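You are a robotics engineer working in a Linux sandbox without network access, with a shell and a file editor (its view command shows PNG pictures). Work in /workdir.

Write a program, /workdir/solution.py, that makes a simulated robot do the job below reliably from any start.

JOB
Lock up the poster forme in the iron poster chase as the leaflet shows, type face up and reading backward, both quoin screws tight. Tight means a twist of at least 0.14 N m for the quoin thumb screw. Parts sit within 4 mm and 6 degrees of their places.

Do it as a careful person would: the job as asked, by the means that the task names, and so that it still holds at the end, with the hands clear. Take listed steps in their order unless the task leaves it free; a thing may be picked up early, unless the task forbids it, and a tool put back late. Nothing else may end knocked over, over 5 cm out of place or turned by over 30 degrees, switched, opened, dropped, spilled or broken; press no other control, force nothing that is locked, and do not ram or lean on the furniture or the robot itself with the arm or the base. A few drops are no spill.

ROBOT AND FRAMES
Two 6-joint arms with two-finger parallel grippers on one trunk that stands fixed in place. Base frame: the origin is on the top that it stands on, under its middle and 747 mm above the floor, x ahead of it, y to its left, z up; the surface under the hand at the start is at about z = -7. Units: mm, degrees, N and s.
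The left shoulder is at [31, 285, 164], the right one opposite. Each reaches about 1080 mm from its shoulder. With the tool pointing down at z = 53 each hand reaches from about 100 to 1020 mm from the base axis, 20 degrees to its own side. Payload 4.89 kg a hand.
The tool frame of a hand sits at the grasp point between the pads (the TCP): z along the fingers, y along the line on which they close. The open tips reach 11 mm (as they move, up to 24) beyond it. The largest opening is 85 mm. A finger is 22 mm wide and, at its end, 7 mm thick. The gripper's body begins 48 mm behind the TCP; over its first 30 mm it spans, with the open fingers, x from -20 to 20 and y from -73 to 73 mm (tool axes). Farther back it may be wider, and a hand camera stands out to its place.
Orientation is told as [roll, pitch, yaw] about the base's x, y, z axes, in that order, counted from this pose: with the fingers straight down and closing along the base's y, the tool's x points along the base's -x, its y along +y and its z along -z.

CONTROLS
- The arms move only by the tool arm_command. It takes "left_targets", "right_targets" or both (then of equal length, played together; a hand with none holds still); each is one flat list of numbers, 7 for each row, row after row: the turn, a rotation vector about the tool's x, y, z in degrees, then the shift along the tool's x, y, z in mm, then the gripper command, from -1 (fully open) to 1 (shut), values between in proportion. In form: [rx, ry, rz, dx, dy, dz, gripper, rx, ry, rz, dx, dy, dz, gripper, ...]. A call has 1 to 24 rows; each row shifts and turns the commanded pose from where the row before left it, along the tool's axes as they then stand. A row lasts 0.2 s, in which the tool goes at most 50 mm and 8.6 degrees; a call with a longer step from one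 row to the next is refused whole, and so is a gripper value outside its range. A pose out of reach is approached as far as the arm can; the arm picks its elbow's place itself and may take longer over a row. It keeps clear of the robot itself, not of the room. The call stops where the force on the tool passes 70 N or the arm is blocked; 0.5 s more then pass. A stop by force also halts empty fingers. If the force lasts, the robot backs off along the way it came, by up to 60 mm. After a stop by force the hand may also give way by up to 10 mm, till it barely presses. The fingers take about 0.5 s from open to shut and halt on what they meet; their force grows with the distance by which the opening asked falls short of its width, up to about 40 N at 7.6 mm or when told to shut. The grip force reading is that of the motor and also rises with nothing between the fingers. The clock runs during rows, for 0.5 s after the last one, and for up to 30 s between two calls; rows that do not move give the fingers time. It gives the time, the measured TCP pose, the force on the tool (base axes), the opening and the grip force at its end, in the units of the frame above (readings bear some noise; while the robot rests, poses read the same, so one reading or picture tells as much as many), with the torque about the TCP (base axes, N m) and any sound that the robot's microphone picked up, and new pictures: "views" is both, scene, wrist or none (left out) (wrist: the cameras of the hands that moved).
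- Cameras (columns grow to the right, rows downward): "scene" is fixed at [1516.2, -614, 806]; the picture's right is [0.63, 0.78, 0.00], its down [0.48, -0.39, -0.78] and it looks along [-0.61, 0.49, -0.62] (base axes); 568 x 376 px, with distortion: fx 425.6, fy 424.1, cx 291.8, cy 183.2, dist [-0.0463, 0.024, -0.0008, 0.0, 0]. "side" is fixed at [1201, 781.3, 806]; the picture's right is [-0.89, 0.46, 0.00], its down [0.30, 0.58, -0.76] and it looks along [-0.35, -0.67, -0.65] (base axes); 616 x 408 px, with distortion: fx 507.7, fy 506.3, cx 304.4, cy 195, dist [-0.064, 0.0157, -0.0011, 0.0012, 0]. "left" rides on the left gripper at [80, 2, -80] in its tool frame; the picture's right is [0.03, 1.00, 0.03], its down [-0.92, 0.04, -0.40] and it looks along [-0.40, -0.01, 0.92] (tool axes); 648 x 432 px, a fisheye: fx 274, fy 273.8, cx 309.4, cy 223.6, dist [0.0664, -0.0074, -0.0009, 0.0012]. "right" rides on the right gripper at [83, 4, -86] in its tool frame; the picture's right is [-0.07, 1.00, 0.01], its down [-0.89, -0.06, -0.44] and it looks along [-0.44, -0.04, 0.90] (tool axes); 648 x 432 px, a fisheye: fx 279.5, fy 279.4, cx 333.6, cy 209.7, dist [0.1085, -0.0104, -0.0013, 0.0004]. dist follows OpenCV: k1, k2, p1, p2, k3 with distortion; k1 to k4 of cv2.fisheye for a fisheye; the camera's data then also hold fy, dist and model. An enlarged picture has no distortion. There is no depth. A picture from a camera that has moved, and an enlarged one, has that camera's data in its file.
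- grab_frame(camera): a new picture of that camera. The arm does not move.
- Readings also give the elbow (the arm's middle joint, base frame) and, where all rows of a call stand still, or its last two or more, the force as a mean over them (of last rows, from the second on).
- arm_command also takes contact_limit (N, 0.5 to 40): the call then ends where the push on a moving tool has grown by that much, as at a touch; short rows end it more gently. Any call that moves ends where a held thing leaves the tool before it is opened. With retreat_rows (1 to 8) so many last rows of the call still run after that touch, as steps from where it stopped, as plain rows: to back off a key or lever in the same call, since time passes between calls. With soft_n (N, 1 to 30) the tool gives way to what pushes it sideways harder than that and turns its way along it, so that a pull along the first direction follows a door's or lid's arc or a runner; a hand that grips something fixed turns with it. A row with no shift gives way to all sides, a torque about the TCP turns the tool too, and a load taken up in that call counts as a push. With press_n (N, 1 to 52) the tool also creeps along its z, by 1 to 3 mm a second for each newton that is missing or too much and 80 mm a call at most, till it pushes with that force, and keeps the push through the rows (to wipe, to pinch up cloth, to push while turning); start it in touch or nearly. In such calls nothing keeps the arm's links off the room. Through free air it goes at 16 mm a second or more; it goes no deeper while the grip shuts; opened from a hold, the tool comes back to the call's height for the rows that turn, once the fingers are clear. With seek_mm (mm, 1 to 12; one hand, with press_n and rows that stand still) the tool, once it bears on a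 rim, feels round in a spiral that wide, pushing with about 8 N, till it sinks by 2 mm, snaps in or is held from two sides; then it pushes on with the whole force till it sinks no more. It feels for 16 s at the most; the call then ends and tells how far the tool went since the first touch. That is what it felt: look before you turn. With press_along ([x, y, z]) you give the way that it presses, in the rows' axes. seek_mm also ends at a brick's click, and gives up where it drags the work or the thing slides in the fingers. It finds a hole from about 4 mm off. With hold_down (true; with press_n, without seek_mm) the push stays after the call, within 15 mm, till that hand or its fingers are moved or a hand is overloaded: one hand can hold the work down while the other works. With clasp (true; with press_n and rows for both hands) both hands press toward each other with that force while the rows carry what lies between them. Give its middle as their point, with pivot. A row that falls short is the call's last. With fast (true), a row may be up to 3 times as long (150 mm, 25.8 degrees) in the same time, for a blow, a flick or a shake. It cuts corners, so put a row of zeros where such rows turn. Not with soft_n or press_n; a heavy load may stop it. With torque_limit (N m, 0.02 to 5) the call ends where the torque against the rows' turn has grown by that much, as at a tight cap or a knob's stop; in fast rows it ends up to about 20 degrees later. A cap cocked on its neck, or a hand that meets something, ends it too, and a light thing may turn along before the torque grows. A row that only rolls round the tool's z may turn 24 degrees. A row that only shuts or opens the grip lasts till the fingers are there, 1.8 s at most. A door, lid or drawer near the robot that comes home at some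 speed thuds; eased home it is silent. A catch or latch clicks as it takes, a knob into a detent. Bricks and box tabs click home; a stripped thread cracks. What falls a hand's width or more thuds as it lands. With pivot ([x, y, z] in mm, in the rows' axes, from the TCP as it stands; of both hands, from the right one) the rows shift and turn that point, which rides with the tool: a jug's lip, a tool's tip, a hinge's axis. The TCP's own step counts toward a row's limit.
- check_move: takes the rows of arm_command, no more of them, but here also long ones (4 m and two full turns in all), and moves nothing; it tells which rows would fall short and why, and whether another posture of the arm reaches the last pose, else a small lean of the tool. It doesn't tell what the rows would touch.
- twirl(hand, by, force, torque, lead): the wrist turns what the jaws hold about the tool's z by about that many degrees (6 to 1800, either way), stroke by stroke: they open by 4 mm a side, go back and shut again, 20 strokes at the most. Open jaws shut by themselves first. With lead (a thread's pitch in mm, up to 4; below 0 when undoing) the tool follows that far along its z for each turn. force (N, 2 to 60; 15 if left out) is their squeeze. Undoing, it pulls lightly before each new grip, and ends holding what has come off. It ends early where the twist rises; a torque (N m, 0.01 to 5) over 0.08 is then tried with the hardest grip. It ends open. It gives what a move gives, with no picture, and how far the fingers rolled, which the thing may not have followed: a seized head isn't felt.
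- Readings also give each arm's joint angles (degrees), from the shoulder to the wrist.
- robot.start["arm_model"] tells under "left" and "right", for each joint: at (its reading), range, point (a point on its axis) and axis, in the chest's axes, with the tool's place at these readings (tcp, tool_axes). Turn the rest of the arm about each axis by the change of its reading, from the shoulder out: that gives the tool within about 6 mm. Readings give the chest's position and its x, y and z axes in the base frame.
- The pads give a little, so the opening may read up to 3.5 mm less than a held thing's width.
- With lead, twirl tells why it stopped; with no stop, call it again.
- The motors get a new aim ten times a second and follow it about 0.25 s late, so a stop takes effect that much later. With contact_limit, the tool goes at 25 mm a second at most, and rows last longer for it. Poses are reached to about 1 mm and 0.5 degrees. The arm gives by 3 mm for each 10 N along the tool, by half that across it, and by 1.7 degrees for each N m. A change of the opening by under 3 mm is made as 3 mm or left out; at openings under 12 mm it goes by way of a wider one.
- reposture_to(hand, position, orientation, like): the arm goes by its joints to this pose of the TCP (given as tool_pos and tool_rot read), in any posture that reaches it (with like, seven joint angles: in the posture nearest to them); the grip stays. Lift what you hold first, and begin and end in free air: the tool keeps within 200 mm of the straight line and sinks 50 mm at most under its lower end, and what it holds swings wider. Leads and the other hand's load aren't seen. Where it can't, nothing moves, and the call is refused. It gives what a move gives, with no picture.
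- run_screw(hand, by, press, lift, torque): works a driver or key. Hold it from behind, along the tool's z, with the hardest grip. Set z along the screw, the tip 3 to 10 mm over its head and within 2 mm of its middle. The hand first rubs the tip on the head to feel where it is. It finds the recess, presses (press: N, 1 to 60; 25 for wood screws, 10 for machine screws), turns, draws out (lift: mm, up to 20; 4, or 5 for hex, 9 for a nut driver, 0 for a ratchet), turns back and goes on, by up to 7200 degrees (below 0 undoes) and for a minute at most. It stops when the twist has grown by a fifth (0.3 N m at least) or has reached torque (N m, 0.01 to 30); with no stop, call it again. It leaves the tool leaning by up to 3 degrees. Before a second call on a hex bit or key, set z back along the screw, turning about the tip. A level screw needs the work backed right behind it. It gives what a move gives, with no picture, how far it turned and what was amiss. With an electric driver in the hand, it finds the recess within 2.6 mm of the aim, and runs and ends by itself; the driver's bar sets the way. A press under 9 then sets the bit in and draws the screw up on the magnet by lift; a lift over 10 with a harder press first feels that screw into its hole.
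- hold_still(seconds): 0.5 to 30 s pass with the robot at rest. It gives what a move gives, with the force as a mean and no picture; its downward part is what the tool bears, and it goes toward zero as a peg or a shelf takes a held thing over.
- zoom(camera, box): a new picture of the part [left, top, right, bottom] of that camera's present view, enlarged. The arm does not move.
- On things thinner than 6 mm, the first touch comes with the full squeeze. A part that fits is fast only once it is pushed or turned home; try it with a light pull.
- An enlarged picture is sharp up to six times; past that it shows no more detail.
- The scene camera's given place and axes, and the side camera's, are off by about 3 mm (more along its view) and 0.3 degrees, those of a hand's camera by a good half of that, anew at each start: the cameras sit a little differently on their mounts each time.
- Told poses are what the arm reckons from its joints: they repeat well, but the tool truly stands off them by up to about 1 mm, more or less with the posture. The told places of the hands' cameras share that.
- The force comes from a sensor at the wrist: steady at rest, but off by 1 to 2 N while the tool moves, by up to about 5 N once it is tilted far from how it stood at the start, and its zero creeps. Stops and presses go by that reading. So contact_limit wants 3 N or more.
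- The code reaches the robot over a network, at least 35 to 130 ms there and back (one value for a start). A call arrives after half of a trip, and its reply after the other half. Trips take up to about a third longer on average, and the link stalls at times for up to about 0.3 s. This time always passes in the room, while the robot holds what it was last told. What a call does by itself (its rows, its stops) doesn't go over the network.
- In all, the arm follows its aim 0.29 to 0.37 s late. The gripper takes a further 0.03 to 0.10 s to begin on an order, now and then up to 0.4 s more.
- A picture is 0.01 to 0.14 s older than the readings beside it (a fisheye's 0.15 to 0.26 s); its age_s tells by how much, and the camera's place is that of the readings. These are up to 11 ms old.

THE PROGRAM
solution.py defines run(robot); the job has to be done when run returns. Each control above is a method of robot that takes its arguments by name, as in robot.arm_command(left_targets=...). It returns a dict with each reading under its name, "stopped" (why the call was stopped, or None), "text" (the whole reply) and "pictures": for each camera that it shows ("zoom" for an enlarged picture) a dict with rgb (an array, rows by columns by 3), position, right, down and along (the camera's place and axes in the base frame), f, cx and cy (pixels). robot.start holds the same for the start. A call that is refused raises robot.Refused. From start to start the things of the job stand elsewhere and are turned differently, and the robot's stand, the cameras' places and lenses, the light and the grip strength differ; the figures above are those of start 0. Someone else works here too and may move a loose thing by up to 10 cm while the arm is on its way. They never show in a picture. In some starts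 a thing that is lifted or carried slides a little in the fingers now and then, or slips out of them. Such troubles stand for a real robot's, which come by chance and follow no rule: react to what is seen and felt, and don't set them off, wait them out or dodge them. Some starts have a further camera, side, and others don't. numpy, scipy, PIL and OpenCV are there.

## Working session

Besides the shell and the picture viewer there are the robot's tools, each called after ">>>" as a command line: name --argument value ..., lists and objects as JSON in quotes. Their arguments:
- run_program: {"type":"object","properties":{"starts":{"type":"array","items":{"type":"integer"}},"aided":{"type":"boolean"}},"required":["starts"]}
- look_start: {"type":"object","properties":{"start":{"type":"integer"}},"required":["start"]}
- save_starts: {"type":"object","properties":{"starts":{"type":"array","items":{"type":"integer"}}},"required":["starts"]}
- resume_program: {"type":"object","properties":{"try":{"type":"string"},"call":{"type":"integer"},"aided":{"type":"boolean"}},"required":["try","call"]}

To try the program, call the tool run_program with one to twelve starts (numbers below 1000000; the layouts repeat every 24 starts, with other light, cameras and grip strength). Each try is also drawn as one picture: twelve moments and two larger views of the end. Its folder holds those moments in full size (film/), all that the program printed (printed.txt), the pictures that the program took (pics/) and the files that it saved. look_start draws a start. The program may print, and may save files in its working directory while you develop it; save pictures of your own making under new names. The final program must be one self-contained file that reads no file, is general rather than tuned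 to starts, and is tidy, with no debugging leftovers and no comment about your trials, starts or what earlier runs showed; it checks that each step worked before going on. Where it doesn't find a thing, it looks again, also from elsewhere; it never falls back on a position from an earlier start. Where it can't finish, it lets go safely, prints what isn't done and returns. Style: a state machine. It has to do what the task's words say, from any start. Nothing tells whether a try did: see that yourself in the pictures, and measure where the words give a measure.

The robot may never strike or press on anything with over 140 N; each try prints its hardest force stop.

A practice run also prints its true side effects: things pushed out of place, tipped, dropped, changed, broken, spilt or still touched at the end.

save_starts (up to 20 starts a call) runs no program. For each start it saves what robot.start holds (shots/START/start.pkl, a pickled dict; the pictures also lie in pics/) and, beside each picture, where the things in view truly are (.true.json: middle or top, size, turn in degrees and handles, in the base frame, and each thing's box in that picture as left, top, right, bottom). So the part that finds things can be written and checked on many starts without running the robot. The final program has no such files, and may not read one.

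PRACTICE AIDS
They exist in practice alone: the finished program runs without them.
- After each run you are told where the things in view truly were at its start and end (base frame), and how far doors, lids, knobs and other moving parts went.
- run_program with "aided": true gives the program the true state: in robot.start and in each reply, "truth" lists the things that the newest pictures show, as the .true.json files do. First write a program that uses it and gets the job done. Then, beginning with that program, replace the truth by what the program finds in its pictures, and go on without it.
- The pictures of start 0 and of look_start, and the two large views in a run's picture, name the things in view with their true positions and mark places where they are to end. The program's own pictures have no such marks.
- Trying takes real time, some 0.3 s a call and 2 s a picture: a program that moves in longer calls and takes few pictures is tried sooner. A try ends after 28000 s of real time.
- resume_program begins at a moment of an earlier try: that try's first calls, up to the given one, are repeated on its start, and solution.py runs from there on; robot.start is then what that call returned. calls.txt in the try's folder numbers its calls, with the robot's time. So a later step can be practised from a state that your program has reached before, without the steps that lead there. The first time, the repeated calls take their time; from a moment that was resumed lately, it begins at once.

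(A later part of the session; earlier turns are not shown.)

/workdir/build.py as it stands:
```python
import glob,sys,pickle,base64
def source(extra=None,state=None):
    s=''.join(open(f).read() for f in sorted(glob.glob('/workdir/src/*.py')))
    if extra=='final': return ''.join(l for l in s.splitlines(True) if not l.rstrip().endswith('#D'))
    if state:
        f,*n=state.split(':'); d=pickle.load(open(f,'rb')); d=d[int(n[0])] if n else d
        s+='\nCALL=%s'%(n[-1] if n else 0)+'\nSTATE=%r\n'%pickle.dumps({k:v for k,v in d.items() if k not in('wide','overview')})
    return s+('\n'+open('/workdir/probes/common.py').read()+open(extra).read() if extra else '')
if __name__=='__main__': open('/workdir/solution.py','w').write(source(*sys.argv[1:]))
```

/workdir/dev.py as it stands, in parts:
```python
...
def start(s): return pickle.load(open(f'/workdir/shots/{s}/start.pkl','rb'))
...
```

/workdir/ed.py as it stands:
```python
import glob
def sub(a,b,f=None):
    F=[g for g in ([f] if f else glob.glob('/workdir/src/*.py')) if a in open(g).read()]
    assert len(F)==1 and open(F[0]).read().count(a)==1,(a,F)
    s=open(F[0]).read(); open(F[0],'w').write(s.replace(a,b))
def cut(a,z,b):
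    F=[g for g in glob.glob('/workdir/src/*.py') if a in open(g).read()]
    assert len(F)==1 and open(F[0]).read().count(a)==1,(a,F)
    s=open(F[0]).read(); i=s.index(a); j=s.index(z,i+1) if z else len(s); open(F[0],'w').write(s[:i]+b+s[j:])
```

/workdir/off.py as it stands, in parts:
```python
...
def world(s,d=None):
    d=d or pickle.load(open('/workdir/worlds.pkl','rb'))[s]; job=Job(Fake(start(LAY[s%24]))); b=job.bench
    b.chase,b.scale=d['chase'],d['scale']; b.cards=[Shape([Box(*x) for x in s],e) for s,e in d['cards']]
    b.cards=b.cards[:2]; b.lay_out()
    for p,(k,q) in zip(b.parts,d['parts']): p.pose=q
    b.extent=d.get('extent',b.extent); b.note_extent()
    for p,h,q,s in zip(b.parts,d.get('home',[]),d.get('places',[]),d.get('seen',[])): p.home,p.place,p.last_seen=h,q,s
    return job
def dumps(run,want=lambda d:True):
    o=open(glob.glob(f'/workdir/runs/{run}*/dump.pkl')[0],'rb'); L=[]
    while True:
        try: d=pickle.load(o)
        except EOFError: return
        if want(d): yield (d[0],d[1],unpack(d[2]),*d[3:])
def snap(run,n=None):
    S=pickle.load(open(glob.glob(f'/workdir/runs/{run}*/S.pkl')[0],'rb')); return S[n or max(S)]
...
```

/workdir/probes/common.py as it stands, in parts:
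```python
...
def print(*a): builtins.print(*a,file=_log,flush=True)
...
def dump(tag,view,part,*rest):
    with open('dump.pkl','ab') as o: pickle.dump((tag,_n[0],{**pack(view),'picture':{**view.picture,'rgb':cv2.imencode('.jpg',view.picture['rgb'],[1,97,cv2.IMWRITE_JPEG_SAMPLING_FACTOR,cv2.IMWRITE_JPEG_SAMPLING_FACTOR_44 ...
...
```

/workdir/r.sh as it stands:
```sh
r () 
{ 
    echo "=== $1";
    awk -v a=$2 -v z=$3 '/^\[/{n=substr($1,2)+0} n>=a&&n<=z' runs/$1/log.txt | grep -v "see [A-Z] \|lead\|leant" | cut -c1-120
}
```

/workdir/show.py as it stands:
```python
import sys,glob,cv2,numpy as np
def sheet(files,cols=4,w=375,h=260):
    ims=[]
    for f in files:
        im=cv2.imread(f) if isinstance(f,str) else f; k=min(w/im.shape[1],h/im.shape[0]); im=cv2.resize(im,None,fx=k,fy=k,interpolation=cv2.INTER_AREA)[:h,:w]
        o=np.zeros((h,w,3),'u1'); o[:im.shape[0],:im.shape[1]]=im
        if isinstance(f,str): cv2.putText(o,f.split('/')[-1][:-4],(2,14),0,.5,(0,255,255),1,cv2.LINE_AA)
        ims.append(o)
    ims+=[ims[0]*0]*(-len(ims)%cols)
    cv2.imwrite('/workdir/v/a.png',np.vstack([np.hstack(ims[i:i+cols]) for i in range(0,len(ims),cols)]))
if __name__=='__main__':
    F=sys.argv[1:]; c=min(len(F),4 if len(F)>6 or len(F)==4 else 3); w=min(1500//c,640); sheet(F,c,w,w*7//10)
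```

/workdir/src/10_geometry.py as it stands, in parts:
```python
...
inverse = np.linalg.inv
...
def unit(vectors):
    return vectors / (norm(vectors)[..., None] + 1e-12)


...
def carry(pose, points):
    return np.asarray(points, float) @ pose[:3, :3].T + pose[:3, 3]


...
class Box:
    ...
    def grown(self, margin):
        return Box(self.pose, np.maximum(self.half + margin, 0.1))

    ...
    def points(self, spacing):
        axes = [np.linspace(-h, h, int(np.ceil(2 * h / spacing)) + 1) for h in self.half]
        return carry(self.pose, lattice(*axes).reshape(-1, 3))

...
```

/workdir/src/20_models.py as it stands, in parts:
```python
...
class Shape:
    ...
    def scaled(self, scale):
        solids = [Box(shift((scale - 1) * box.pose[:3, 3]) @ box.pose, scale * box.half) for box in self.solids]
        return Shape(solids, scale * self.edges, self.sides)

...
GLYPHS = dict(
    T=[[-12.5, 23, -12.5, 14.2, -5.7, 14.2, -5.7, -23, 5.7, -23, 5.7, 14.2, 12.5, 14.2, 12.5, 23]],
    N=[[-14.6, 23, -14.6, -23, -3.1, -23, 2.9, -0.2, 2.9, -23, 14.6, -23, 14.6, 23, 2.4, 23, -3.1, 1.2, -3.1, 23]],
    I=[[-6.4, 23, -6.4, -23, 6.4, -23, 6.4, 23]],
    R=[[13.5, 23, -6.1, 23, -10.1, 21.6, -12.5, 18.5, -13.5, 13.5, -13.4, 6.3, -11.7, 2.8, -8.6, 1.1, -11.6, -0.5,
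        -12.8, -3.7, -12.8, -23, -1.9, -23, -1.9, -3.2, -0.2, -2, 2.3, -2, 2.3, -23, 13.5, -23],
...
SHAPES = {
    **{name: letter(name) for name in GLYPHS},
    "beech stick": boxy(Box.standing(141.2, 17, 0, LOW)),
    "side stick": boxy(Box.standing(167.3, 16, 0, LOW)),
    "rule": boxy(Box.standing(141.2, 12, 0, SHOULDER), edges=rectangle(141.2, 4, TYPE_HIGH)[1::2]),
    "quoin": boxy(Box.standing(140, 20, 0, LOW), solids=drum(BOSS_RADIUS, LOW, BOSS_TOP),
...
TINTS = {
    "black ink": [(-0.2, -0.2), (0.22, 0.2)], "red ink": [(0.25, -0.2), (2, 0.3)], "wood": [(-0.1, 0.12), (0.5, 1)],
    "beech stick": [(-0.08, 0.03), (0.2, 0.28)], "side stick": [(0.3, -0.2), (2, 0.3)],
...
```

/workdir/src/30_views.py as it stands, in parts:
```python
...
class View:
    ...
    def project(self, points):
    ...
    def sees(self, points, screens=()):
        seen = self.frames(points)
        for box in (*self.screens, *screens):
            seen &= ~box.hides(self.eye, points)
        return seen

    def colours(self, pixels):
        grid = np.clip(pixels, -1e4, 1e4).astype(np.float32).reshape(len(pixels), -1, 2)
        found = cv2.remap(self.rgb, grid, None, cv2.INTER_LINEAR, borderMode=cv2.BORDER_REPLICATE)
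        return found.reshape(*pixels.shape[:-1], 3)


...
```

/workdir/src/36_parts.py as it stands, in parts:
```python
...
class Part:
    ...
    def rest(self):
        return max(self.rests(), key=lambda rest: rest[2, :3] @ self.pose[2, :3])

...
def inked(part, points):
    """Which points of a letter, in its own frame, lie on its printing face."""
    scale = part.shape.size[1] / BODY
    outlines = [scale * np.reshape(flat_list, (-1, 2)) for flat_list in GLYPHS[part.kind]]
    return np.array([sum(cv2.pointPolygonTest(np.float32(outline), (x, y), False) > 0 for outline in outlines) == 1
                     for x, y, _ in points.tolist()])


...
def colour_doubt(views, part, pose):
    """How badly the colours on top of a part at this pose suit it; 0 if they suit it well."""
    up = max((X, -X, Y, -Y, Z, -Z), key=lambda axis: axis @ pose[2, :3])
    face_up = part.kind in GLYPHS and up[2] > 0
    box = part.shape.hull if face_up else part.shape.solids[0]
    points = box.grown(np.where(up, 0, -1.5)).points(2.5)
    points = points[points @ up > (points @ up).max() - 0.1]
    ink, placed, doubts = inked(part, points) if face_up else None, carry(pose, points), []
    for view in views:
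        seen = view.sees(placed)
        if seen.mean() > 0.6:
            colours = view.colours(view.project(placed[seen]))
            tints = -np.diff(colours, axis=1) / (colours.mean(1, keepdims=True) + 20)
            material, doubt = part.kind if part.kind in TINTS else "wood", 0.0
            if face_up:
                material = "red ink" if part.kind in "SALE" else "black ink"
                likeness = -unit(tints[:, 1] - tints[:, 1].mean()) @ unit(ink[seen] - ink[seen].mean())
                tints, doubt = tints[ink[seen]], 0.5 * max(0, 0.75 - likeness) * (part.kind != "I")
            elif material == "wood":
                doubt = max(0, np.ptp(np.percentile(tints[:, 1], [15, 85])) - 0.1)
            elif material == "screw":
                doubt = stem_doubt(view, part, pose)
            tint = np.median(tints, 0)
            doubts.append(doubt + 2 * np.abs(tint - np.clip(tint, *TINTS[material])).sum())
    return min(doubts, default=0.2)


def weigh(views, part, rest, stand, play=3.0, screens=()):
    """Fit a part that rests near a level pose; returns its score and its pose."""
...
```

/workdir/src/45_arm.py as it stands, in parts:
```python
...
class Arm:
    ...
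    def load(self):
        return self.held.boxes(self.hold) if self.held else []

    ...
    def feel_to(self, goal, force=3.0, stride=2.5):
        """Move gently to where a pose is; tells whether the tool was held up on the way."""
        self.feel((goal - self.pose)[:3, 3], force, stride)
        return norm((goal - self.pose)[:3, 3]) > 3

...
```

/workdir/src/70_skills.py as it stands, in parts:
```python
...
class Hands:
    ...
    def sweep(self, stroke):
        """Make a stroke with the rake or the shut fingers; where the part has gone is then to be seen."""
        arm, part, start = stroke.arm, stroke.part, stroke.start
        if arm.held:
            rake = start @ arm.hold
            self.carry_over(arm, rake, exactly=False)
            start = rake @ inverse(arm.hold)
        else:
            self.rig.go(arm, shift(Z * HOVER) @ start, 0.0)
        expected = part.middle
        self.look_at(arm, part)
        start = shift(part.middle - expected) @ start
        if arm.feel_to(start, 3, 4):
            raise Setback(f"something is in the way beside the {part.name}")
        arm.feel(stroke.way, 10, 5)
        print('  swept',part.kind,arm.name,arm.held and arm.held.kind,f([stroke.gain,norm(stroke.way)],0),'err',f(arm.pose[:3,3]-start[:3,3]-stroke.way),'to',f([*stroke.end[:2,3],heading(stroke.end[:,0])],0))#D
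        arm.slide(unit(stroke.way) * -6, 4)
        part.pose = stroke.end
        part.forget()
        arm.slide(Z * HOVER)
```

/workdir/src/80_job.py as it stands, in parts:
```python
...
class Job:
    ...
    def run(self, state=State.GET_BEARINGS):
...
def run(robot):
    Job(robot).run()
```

View /workdir/v/a.png

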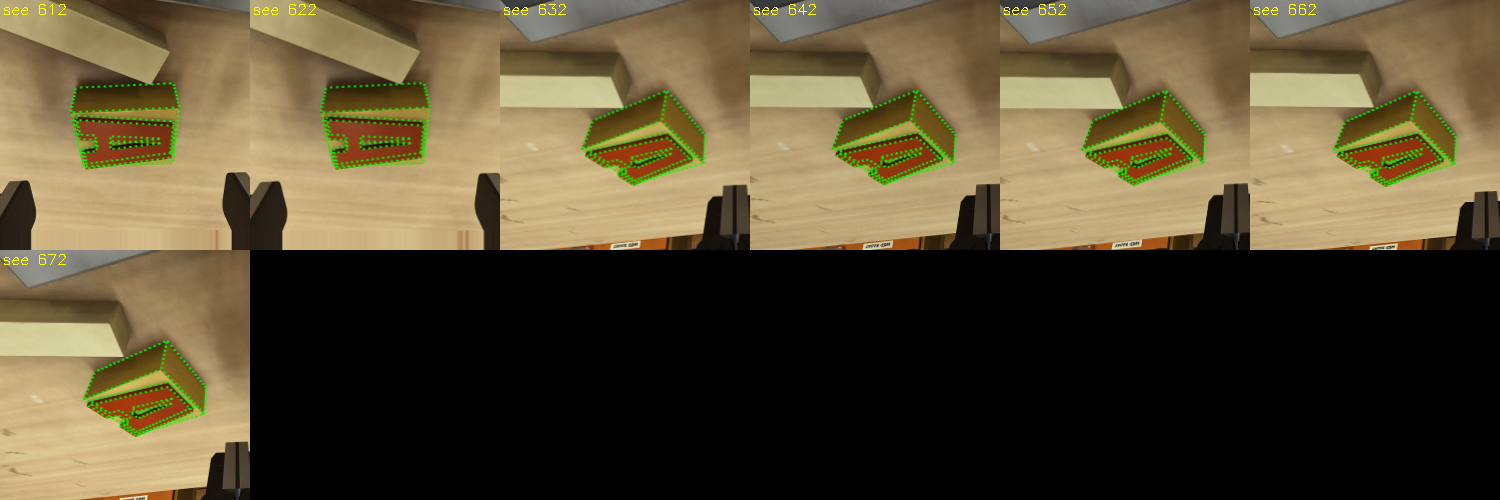

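```bash
cd /workdir && cat > t_col.py <<'EOF'
from off import *
import off
from multiprocessing import Pool
cv2.setNumThreads(1)
def one(run):
    b=world(int(run.split('start')[1]),snap(run)).bench; out=[]
    for d in dumps(run,lambda d:d[0]=='see'):
        p=Part(d[3],SHAPES[d[3]].scaled(b.scale),d[4]); v=d[2]; near=[Box(*x) for x in d[5]]; rest=p.rest
        if rest[2,2]<.9: continue
        sc,pose=weigh([v],p,rest,p.pose@inverse(rest),5,near); doubt=colour_doubt([v],p,pose)
        box=p.shape.hull if p.kind in GLYPHS else p.shape.solids[0]
        pts=box.grown(np.array([-1.5,-1.5,0])).points(2.5); pts=pts[pts[:,2]>pts[:,2].max()-.1]; P=carry(pose,pts); seen=v.sees(P)
        if seen.mean()<.6: continue
        c=v.colours(v.project(P[seen])); t=-np.diff(c,axis=1)/(c.mean(1,keepdims=True)+20); lk=lr=np.nan
        if p.kind in GLYPHS:
            ink=inked(p,pts)[seen]; lk=-unit(t[:,1]-t[:,1].mean())@unit(ink-ink.mean()); u=t[:,0]-t[:,1]; lr=unit(u-u.mean())@unit(ink-ink.mean()); t=t[ink]
        out.append((run,d[1],p.kind,sc+doubt,doubt,*np.median(t,0),lk,lr,np.degrees(np.arccos(unit(v.eye-p.middle)[2]))))
    return out
R=sorted(g.split('/')[1] for g in glob.glob('runs/03[456]_*')+glob.glob('runs/041_*') if os.path.exists(g+'/dump.pkl'))
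with Pool(2) as P: L=sum(P.map(one,R,1),[])
pickle.dump(L,open('col.pkl','wb'))
EOF
export OMP_NUM_THREADS=1 OPENBLAS_NUM_THREADS=1; time timeout 560 python t_col.py; cat > t2.py <<'EOF'
import pickle,numpy as np
L=pickle.load(open('col.pkl','rb')); np.set_printoptions(precision=2,suppress=True,linewidth=200)
for k in ['TNRP','I','ELAS',['beech stick'],['side stick'],['rule'],['quoin'],['screw'],['block']]:
    A=np.array([l[3:] for l in L if l[2] in list(k) and l[3]>.72]); q=[0,.5,5,50,95,99.5,100]
    print(k,len(A),'doubt',np.percentile(A[:,1],q[3:]),'red',np.percentile(A[:,2],q),'yel',np.percentile(A[:,3],q))
    if isinstance(k,str): print('   like',np.percentile(A[:,4],q[:4]),'red-yel',np.percentile(A[:,5],q[:4]))
for l in sorted([l for l in L if l[3]>.72],key=lambda l:-l[4])[:40]: print(l[:3],np.array(l[3:]))
EOF
python t2.py
```

```text
TNRP 1126 doubt [0.   0.01 0.04 0.09] red [-0.09 -0.08 -0.03  0.07  0.16  0.22  0.25] yel [-0.15 -0.13 -0.08  0.    0.1   0.13  0.15]
   like [0.56 0.67 0.73 0.96] red-yel [-0.78 -0.58 -0.04  0.76]
I 228 doubt [0. 0. 0. 0.] red [-0.09 -0.09 -0.04  0.05  0.14  0.2   0.2 ] yel [-0.14 -0.13 -0.09 -0.    0.09  0.1   0.12]
   like [0.46 0.5  0.65 0.99] red-yel [-0.67 -0.66 -0.22  0.87]
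ELAS 1135 doubt [0.   0.09 0.36 0.73] red [0.27 0.32 0.38 0.73 1.15 1.37 1.45] yel [-0.25 -0.2  -0.12  0.04  0.24  0.36  0.44]
   like [-0.3   0.21  0.57  0.94] red-yel [0.54 0.68 0.83 0.93]
['beech stick'] 706 doubt [0.   0.09 0.26 0.36] red [-0.03 -0.01  0.01  0.1   0.23  0.32  0.36] yel [0.05 0.08 0.12 0.2  0.3  0.35 0.36]
['side stick'] 439 doubt [0.   0.   0.02 0.2 ] red [0.43 0.44 0.5  0.69 0.91 1.03 1.06] yel [-0.13 -0.12 -0.05  0.08  0.25  0.31  0.32]
['rule'] 320 doubt [0.   0.   0.18 0.33] red [-0.    0.    0.01  0.2   0.48  0.59  0.66] yel [0.11 0.23 0.33 0.48 0.73 0.81 0.82]
['quoin'] 497 doubt [0.   0.   0.   0.02] red [-0.15 -0.14 -0.11 -0.03  0.04  0.09  0.1 ] yel [-0.24 -0.22 -0.18 -0.09  0.02  0.04  0.07]
['screw'] 390 doubt [0.  0.  0.5 0.5] red [-0.03 -0.02  0.    0.2   0.43  0.57  0.61] yel [0.15 0.2  0.33 0.54 0.71 0.76 0.78]
['block'] 25 doubt [0.   0.   0.01 0.01] red [0.   0.01 0.05 0.15 0.28 0.3  0.31] yel [0.15 0.15 0.16 0.22 0.35 0.36 0.36]
('041_start220', 642, 'A') [ 0.72  0.73  1.05  0.4  -0.3   0.73 54.07]
('036_start212', 155, 'A') [ 0.89  0.7   1.43  0.44 -0.1   0.86 34.89]
('041_start220', 732, 'A') [ 0.73  0.69  1.06  0.41 -0.2   0.77 52.3 ]
('034_start148', 980, 'screw') [ 0.89  0.5   0.25  0.68   nan   nan 25.2 ]
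('034_start148', 1000, 'screw') [ 0.88  0.5   0.23  0.67   nan   nan 25.28]
('034_start148', 1018, 'screw') [ 0.89  0.5   0.23  0.67   nan   nan 25.2 ]
('034_start148', 1036, 'screw') [ 0.87  0.5   0.26  0.68   nan   nan 25.11]
('034_start148', 1055, 'screw') [ 0.88  0.5   0.22  0.68   nan   nan 25.09]
('034_start148', 1076, 'screw') [ 0.84  0.5   0.25  0.67   nan   nan 25.32]
('034_start148', 1122, 'screw') [ 0.82  0.5   0.4   0.7    nan   nan 20.39]
('034_start148', 1126, 'screw') [ 0.83  0.5   0.32  0.68   nan   nan 11.78]
('036_start212', 665, 'A') [ 0.74  0.44  1.27  0.41  0.31  0.89 57.77]
('041_start221', 411, 'A') [ 0.86  0.41  1.17  0.31 -0.03  0.64 47.27]
('041_start220', 532, 'A') [ 0.87  0.4   0.99  0.37  0.21  0.88 27.79]
('036_start212', 116, 'beech stick') [ 0.79  0.36  0.36  0.3    nan   nan 22.12]
('034_start165', 470, 'S') [ 0.86  0.34  1.11  0.31  0.11  0.85 36.33]
('036_start212', 461, 'rule') [ 0.82  0.33  0.66  0.69   nan   nan 23.43]
('041_start216', 624, 'beech stick') [ 0.8   0.29  0.27  0.36   nan   nan 47.51]
('041_start222', 113, 'beech stick') [ 0.84  0.29  0.35  0.19   nan   nan 21.65]
('036_start212', 769, 'A') [ 0.79  0.28  0.92  0.31  0.22  0.81 30.82]
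('034_start155', 609, 'E') [ 0.77  0.27  0.99  0.21  0.2   0.91 28.52]
('041_start221', 480, 'A') [ 0.75  0.27  1.34  0.35  0.43  0.88 35.18]
('041_start216', 803, 'beech stick') [0.89 0.26 0.26 0.35  nan  nan 3.39]
('034_start145', 90, 'beech stick') [ 0.85  0.25  0.33  0.23   nan   nan 22.3 ]
('034_start165', 451, 'S') [ 0.86  0.25  1.09  0.3   0.28  0.86 32.41]
('041_start221', 638, 'A') [ 0.82  0.25  1.11  0.28  0.26  0.87 29.35]
('036_start212', 865, 'beech stick') [ 0.83  0.25  0.32  0.27   nan   nan 34.62]
('034_start145', 299, 'rule') [ 0.78  0.24  0.62  0.45   nan   nan 23.67]
('036_start212', 83, 'beech stick') [ 0.84  0.24  0.32  0.28   nan   nan 30.16]
('036_start212', 778, 'A') [ 0.74  0.23  0.87  0.28  0.29  0.62 42.92]
('036_start212', 105, 'beech stick') [ 0.77  0.22  0.31  0.26   nan   nan 29.3 ]
('041_start222', 83, 'beech stick') [ 0.88  0.22  0.31  0.17   nan   nan 29.89]
('041_start222', 104, 'beech stick') [ 0.73  0.22  0.31  0.16   nan   nan 29.48]
('041_start221', 648, 'A') [ 0.81  0.22  1.28  0.32  0.38  0.93 28.61]
('041_start221', 501, 'A') [ 0.75  0.21  1.34  0.36  0.57  0.93 29.28]
('034_start148', 507, 'E') [ 0.76  0.21  1.26  0.31  0.37  0.88 28.58]
('041_start216', 88, 'beech stick') [ 0.84  0.2   0.23  0.35   nan   nan 21.15]
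('035_start173', 774, 'side stick') [ 0.79  0.2   0.43 -0.02   nan   nan 26.86]
('041_start225', 428, 'S') [ 0.82  0.2   0.74  0.18  0.35  0.89 30.33]
('041_start216', 118, 'beech stick') [ 0.86  0.19  0.22  0.36   nan   nan 13.05]
real	0m57.926s
user	1m44.321s
sys	0m9.098s
```

```bash
cd /workdir && cat > e.py <<'EOF'
from ed import *
cut('''    "black ink": [(-0.2''','''}''','''    "black ink": [(-0.2, -0.2), (0.24, 0.2)], "red ink": [(0.27, -0.25), (2, 0.42)], "wood": [(-0.1, 0.12), (0.55, 1)],
    "beech stick": [(-0.08, 0.03), (0.3, 0.32)], "side stick": [(0.38, -0.2), (2, 0.33)],
    "rule": [(-0.1, 0.22), (0.6, 2)], "quoin": [(-0.4, -0.4), (0.1, 0.07)],
    "screw": [(-0.05, 0.14), (0.62, 2)], "block": [(-0.08, 0.05), (0.35, 0.5)],
''')
sub('''                material = "red ink" if part.kind in "SALE" else "black ink"
                likeness = -unit(tints[:, 1] - tints[:, 1].mean()) @ unit(ink[seen] - ink[seen].mean())
''','''                material, contrast = ("red ink", (1, -1)) if part.kind in "SALE" else ("black ink", (0, -1))
                likeness = unit((tints - tints.mean(0)) @ contrast) @ unit(ink[seen] - ink[seen].mean())
''')
EOF
python e.py; sed -n '/^426 /,/^436 /p' runs/041_start220/calls2.txt | cut -c1-130;  sed -n '/^462 /,/^463 /p;/^491 /,/^492 /p' runs/041_start220/calls2.txt | cut -c1-130; source r.sh; r 041_start220 500 540; cat > t.py <<'EOF'
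from off import *
import show
ims=[cv2.cvtColor(np.uint8(d[2].rgb),cv2.COLOR_RGB2BGR) for d in dumps(sys.argv[1],lambda d:d[1] in map(int,sys.argv[2:]) or any('-' in a and 0 for a in sys.argv[2:]))]
show.sheet(ims,min(len(ims),4),400,400)
EOF
python - <<'EOF'
from off import *
print([(d[0],d[1],d[3]) for d in dumps('041_start220',lambda d:425<d[1]<530 and d[3]=='L')])
EOF
```

```text
426 right arm_command 995.6 -286.3 111.7 P -4 727 112 28 17 150 F -0.6 -0.1 0.1 o 17.9 
427 right arm_command 995.6 -286.2 111.9 P -4 726 112 28 17 150 F -1.1 -0.5 0.0 o 17.9 
429 right arm_command 995.7 -286.1 109.7 P -5 727 110 27 18 150 F -1.0 0.1 0.1 o 17.9 
430 right arm_command 995.7 -286.0 110.3 P -4 727 110 28 17 150 F -0.6 -0.7 -0.3 o 17.9 
431 right arm_command 996.2 -287.1 110.5 P -4 727 110 28 17 150 F -1.1 -0.3 0.2 o 17.9 
432 right arm_command 996.2 -287.1 110.6 P -4 727 111 28 17 150 F -0.9 -0.3 0.2 o 17.9 
434 right arm_command 995.4 -284.8 73.5 P -4 725 74 28 17 150 F -0.3 -0.5 1.5 o 17.9 stopped in row 11 (right hand): the force on 
435 right arm_command 849.4 -355.6 58.0 P -20 623 58 -0 52 90 F -1.2 -0.7 -0.8 o 17.9 
436 right arm_command 849.5 -355.7 57.9 P -20 623 58 -0 52 90 F -1.4 -0.3 -0.5 o 17.9 
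=== 041_start220
[502] RAKE E t 866.8
  beech stick right -222 0 rake
  see beech stick 0.88 moved -0.3 -0.1 0.1 at -161.9 -152.1
  grip 17.9 17.9 72.2 err 0.7 0.3 -0.7 F -1.2 -0.6 0.4 lean 0
  hold -0.2 -0.1 0.6 r -0.1 0.3 0.1 0.92 0.84 0.84 0.53 0.78
[513] RAKE None t 895.0
  hold -0.3 0.0 -0.2 r 0.0 -0.0 -0.1 0.95 0.87 0.87 0.59 0.79
  swept L right beech stick 55 144 err 0.2 -0.1 3.6 to 939 -317 -151
[526] SEARCH L t 916.4
  found 934 -327 -10 -151 1.00
[532] RAKE None t 926.3
  hold 0.7 -0.2 -0.3 r 0.1 -0.4 -0.2 0.95 0.86 0.86 0.57 0.80
  lowered 0.6 off -0.2 0.3 0.6 F -1.0 -0.7 0.9
[('see', 433, 'L'), ('see', 462, 'L'), ('see', 491, 'L'), ('see', 521, 'L')]
```

```bash
cd /workdir && grep -E "^(463|492|522|523|524) " runs/041_start220/calls2.txt | cut -c1-130; python t.py 041_start220 433 462 491 521
```

```text
463 right arm_command 994.7 -284.5 74.0 P -4 727 74 27 17 150 F -0.7 -0.3 0.2 o 17.9 stopped in row 11 (right hand): the force on 
492 right arm_command 993.4 -287.2 74.0 P -5 725 74 27 18 149 F -0.2 0.0 0.2 o 17.9 stopped in row 10 (right hand): the force on t
522 right arm_command 994.8 -286.3 72.7 P -5 728 73 27 18 150 F 0.0 -0.3 1.9 o 17.9 stopped in row 10 (right hand): the force on t
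523 right arm_command 891.4 -345.2 73.5 P -10 620 74 25 20 145 F 0.1 -0.4 0.6 o 17.9 
524 right arm_command 869.7 -358.4 73.5 P -11 597 74 24 20 143 F -0.3 -0.4 0.5 o 17.9 
```

View /workdir/v/a.png

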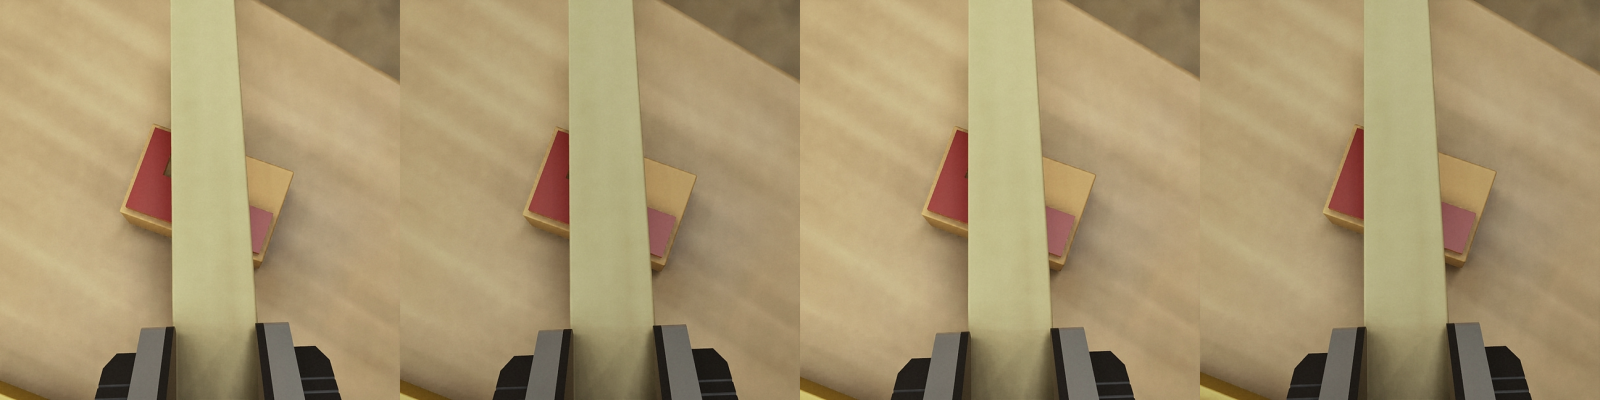

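```bash
cd /workdir && cat > e.py <<'EOF'
from ed import *
sub('''        if arm.feel_to(start, 3, 4):
''','''        if arm.feel_to(start, 3, 4) and arm.pose[2, 3] > start[2, 3] + 6.5:
''')
EOF
python e.py; source r.sh; r 041_start223 640 900 | grep -v "  hold\|grip"; r 041_start223 440 480; cat pl.py;  python pl.py 041_start223:700 041_start223:831
```

```text
=== 041_start223
[659] PUSH L t 1103.8
  pushed False open 0 23.2 24.4 F 2.9 0.2 2.8
[669] RAKE A t 1119.6
[669] PLAN A t 1119.6
  A right 35 0 in
  lowered 1.5 off -0.3 0.4 1.5 F 0.2 0.2 0.3
  slid 0.3 -15.8 2.2 F 0.3 1.5 -0.2
[693] PUSH A t 1154.8
  pushed False open 0 23.6 25.1 F 4.1 -0.6 -0.1
[704] RAKE S t 1171.5
[704] PLAN S t 1171.5
  S right 13 0 in
  lowered 1.1 off 0.4 0.3 1.1 F 0.3 -0.1 0.9
  slid -0.6 -15.7 2.1 F 0.6 1.5 -0.3
[728] PUSH S t 1205.7
  pushed True open 0 23.6 25.1 F 2.7 0.3 -0.5
[739] RAKE beech stick t 1222.6
  side stick right 76 34 stage
  see side stick 0.84 moved -0.0 0.0 -0.2 at -182.3 108.8
  lowered -0.1 off 0.5 -0.0 -0.1 F 0.3 0.0 0.0
[758] RAKE beech stick t 1251.8
  side stick right 552 0 stage
  see side stick 0.84 moved -0.6 0.2 0.1 at -24.9 212.3
  lowered -0.2 off -0.6 -0.3 -0.2 F 0.1 0.1 1.0
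[776] RAKE beech stick t 1280.0
  side stick right 251 0 rake
  see side stick 0.87 moved -1.2 1.0 0.1 at 52.6 237.7
[788] RAKE None t 1301.4
  swept quoin right side stick 11 128 err -0.6 0.5 0.5 to 1115 -306 180
[799] SEARCH quoin t 1322.5
  !! 803 heard: thud stopped in row 6 (right hand): the held thing left the tool; the commanded pose is now the measured
Setback: the side stick has slipped out of the jaws.
[803] RECOVER quoin t 1331.3
[803] SEARCH side stick t 1331.3
  found 1070 -356 -9 -1 1.00
[809] RAKE beech stick t 1340.8
  side stick right 149 63 stage
  see side stick 0.86 moved 0.4 0.4 0.1 at -301.3 303.7
  lowered 1.1 off -0.3 -0.5 1.1 F -0.5 0.6 0.7
[831] RAKE beech stick t 1372.4
Setback: the quoin is out of reach.
[831] RECOVER beech stick t 1372.4
[832] RAKE beech stick t 1379.0
Setback: the quoin is out of reach.
[832] RECOVER beech stick t 1379.0
[832] RAKE beech stick t 1379.0
Setback: the quoin is out of reach.
[832] LEAVE beech stick t 1379.0
Not done: the beech stick is not in its place; the side stick is not in its place; the quoin is not in its place; the qu
=== 041_start223
[450] PLAN rule t 787.5
  rule right 481 62 stage
  see rule 0.82 moved 0.6 -0.6 -0.2 at 225.3 -63.4
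  grip 11.3 11.1 71.9 err 0.4 -0.2 -0.0 F -0.5 0.1 1.2 lean 0
  hold 2.6 0.0 -6.1 r 0.4 4.7 0.0 0.08 0.00 0.00 -0.05 0.44
  hold 2.1 0.1 -4.2 r 0.2 -9.0 -0.1 0.57 0.55 0.67 0.62 0.48
  lowered 16.9 off -0.6 -0.2 16.9 F 0.2 0.0 -1.6
Setback: something is in the way of the rule.
[468] RECOVER rule t 815.6
  hold -0.1 -0.2 -0.1 r 0.3 -0.0 0.2 0.75 0.67 0.68 0.48 0.56
  lowered 8.9 off -1.3 0.7 8.9 F 0.3 0.2 -1.9
  see rule 0.79 moved 2.3 5.8 0.3 at -53.1 -169.6
[480] PLAN rule t 830.5
  rule right 70 27 in
  see rule 0.73 moved -0.0 -0.1 -0.0 at -53.2 -169.6
  grip 11.3 11.1 72.0 err 0.6 0.9 -0.0 F 0.2 -0.1 1.2 lean 0
  hold -1.1 -0.6 -1.8 r 0.2 -0.8 -0.3 0.83 0.52 0.51
  hold 0.2 0.0 0.5 r -0.1 0.2 0.1 0.91 0.83 0.83
  lowered 1.9 off -0.4 -0.7 1.9 F -0.3 0.1 -1.0
  slid 0.4 -15.5 2.9 F 0.5 0.3 -2.0
  see rule 0.73 moved -0.1 1.8 -0.0 at 2.2 -15.3
from off import *
ims=[]
for a in sys.argv[1:]:
    run,*n=a.split(':'); job=world(int(run.split('start')[1]),snap(run,int(n[0]) if n else None)); b=job.bench
    b.step=next((i for i,p in enumerate(b.steps) if not p.near_place(6,6)),0)
    im=plot(job,[p for p in b.loose() if not job.planner.in_reach(p,p.pose)]); cv2.putText(im,a,(5,15),0,.5,(0,0,0),1); ims.append(im)
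while len(ims)%2: ims.append(ims[0]*0)
cv2.imwrite('v/a.png',np.vstack([np.hstack(ims[i:i+2]) for i in range(0,len(ims),2)]))Traceback (most recent call last):
  File "/workdir/pl.py", line 4, in <module>
    run,*n=a.split(':'); job=world(int(run.split('start')[1]),snap(run,int(n[0]) if n else None)); b=job.bench
                                                              ~~~~^^^^^^^^^^^^^^^^^^^^^^^^^^^^^^
  File "/workdir/off.py", line 41, in snap
    S=pickle.load(open(glob.glob(f'/workdir/runs/{run}*/S.pkl')[0],'rb')); return S[n or max(S)]
                                                                                  ~^^^^^^^^^^^^^
KeyError: 700
```

View /workdir/v/a.png

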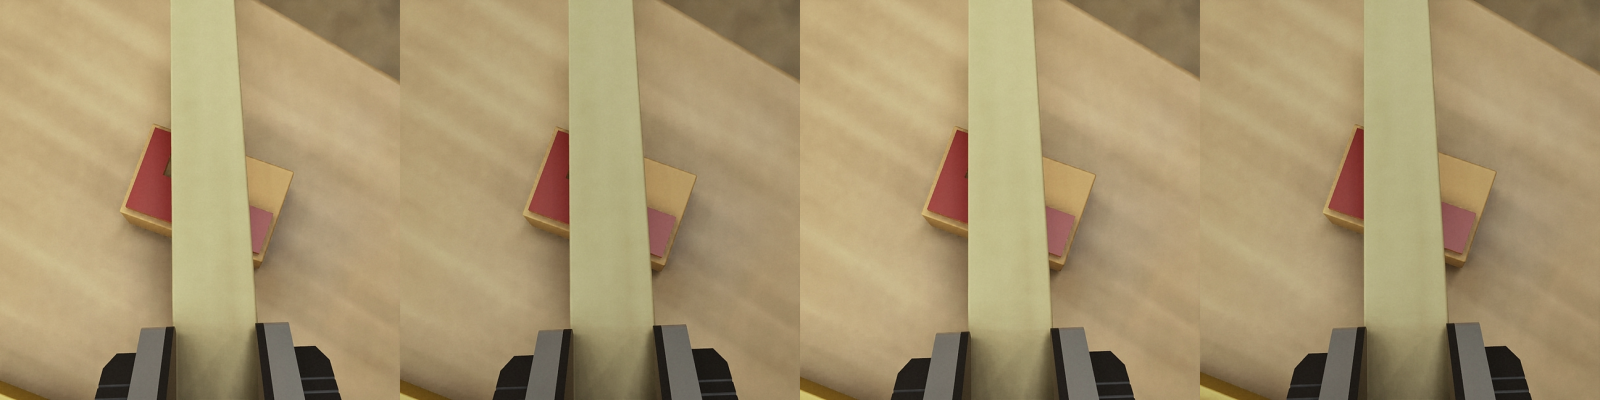

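```bash
cd /workdir && grep -n -A3 "swept quoin" runs/041_start223/log.txt | grep -v "see\|^--" | cut -c1-130; source r.sh; r 041_start223 50 450 | grep -v "  hold\|grip\|lowered\|slid\|pushed\|PUSH\|see " | head -70; python pl.py 041_start223:57 041_start223:739 041_start223:788 041_start223:831 2>&1 | tail -1
```

```text
95:  swept quoin right side stick 53 144 err -0.9 0.3 -1.3 to 1084 -158 -178
96-[247] SEARCH quoin t 481.6
97-  found 1063 -65 -9 -173 1.00
98-[253] RAKE None t 487.4
208:  swept quoin right side stick 46 144 err 0.8 1.1 0.3 to 1067 -175 152
209-[563] SEARCH quoin t 963.5
210-  found 1115 -188 -9 -171 1.00
211-[569] RAKE None t 969.3
295:  swept quoin right side stick 11 128 err -0.6 0.5 0.5 to 1115 -306 180
296-[799] SEARCH quoin t 1322.5
297-  !! 803 heard: thud stopped in row 6 (right hand): the held thing left the tool; the commanded pose is now the measured one
298-Setback: the side stick has slipped out of the jaws.
=== 041_start223
[51] PLAN beech stick t 94.7
  beech stick right 38 0 in
[86] PLAN T t 163.1
  T right 27 0 in
[121] PLAN N t 212.6
  N right 15 0 in
Setback: the letter N is not where it was.
[124] RECOVER N t 219.4
[125] SEARCH N t 221.3
  found 753 -387 -9 -83 1.00
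[131] PLAN N t 228.7
  N right 20 0 in
[165] PLAN I t 281.3
  I right 68 23 in
  !! 175 stopped in row 3 (right hand): the held thing left the tool; the commanded pose is now the measured one
Setback: the letter I has slipped out of the jaws.
[175] RECOVER I t 296.7
[176] SEARCH I t 298.2
  found 985 -234 -1 -19 0.00
[182] RAKE I t 310.4
  side stick left 291 11 stage
[210] RAKE None t 388.8
  swept I right side stick 65 144 err -1.5 0.6 0.1 to 916 -314 -80
[224] SEARCH I t 415.4
  perches 0.59 0.60 0.61 0.61 0.64 0.67
  found 921 -346 -1 -58 0.00
[234] RAKE None t 458.4
  swept quoin right side stick 53 144 err -0.9 0.3 -1.3 to 1084 -158 -178
[247] SEARCH quoin t 481.6
  found 1063 -65 -9 -173 1.00
[253] RAKE None t 487.4
  !! 255 stopped in row 8 (right hand): the held thing left the tool; the commanded pose is now the measured one
Setback: the side stick has slipped out of the jaws.
[255] RECOVER None t 497.1
[255] SEARCH side stick t 497.1
  found 948 -49 -9 61 1.00
[261] PLAN I t 507.0
  I right 1652 0 stage
[280] PLAN I t 542.0
  I right 421 28 stage
[302] PLAN I t 574.7
  I right 24 5 in
[336] PLAN R t 623.2
  R right 27 0 in
[371] PLAN P t 669.3
  P right 364 11 stage
[393] PLAN P t 700.4
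  P right 34 9 in
[427] PLAN rule t 746.5
  rule left 942 71 stage
[450] PLAN rule t 787.5
  rule right 481 62 stage
Setback: something is in the way of the rule.
KeyError: 57
```

View /workdir/v/a.png

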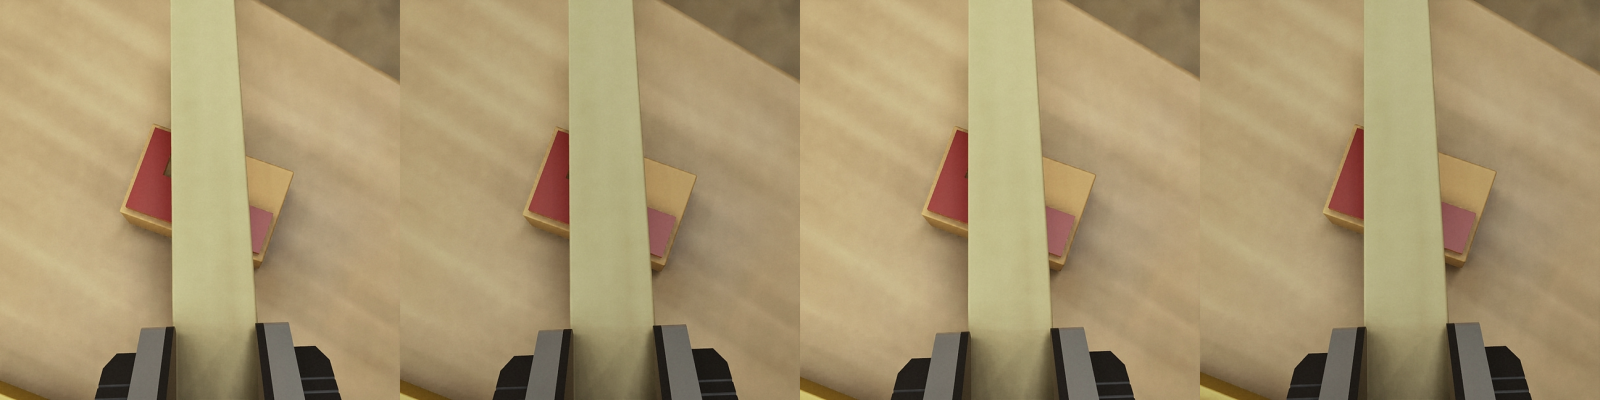

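```bash
cd /workdir && source r.sh; r 041_start223 520 569 | tail -22; r 041_start223 234 247;  sed -i 's/return S\[n or max(S)\]/return S[max(k for k in S if k<=(n or 1e9))]/' off.py; python pl.py 041_start223:234 041_start223:555 041_start223:788 041_start223:831 2>&1 | tail -1
```

```text
=== 041_start223
[539] RAKE E t 919.1
  side stick right -6 0 rake
  see side stick 0.91 moved -1.3 -2.3 0.1 at -155.3 110.7
  grip 15.1 15.2 59.8 err -0.6 -0.5 0.1 F -0.2 0.8 1.8 lean 0
  hold 0.5 -0.8 -0.3 r -0.0 -0.3 0.3 0.99 0.91 0.91 0.55 0.55
[551] RAKE None t 943.4
  hold -0.3 0.1 0.5 r 0.0 0.3 0.0 0.98 0.89 0.89 0.62 0.85
  see quoin 0.69 moved -0.2 -0.2 -0.0 at 59.3 -202.9
  swept quoin right side stick 46 144 err 0.8 1.1 0.3 to 1067 -175 152
[563] SEARCH quoin t 963.5
  found 1115 -188 -9 -171 1.00
[569] RAKE None t 969.3
  hold 0.4 0.0 -0.5 r 0.3 0.9 -0.4 0.98 0.90 0.90 0.47 0.38
  lowered 0.7 off -0.1 -0.4 0.7 F -0.6 0.5 2.1
=== 041_start223
[234] RAKE None t 458.4
  hold -0.6 0.3 0.4 r -0.2 0.2 -0.0 0.97 0.89 0.89 0.55 0.65
  see quoin 0.86 moved -0.1 0.1 0.1 at 92.7 -189.2
  swept quoin right side stick 53 144 err -0.9 0.3 -1.3 to 1084 -158 -178
[247] SEARCH quoin t 481.6
  found 1063 -65 -9 -173 1.00
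```

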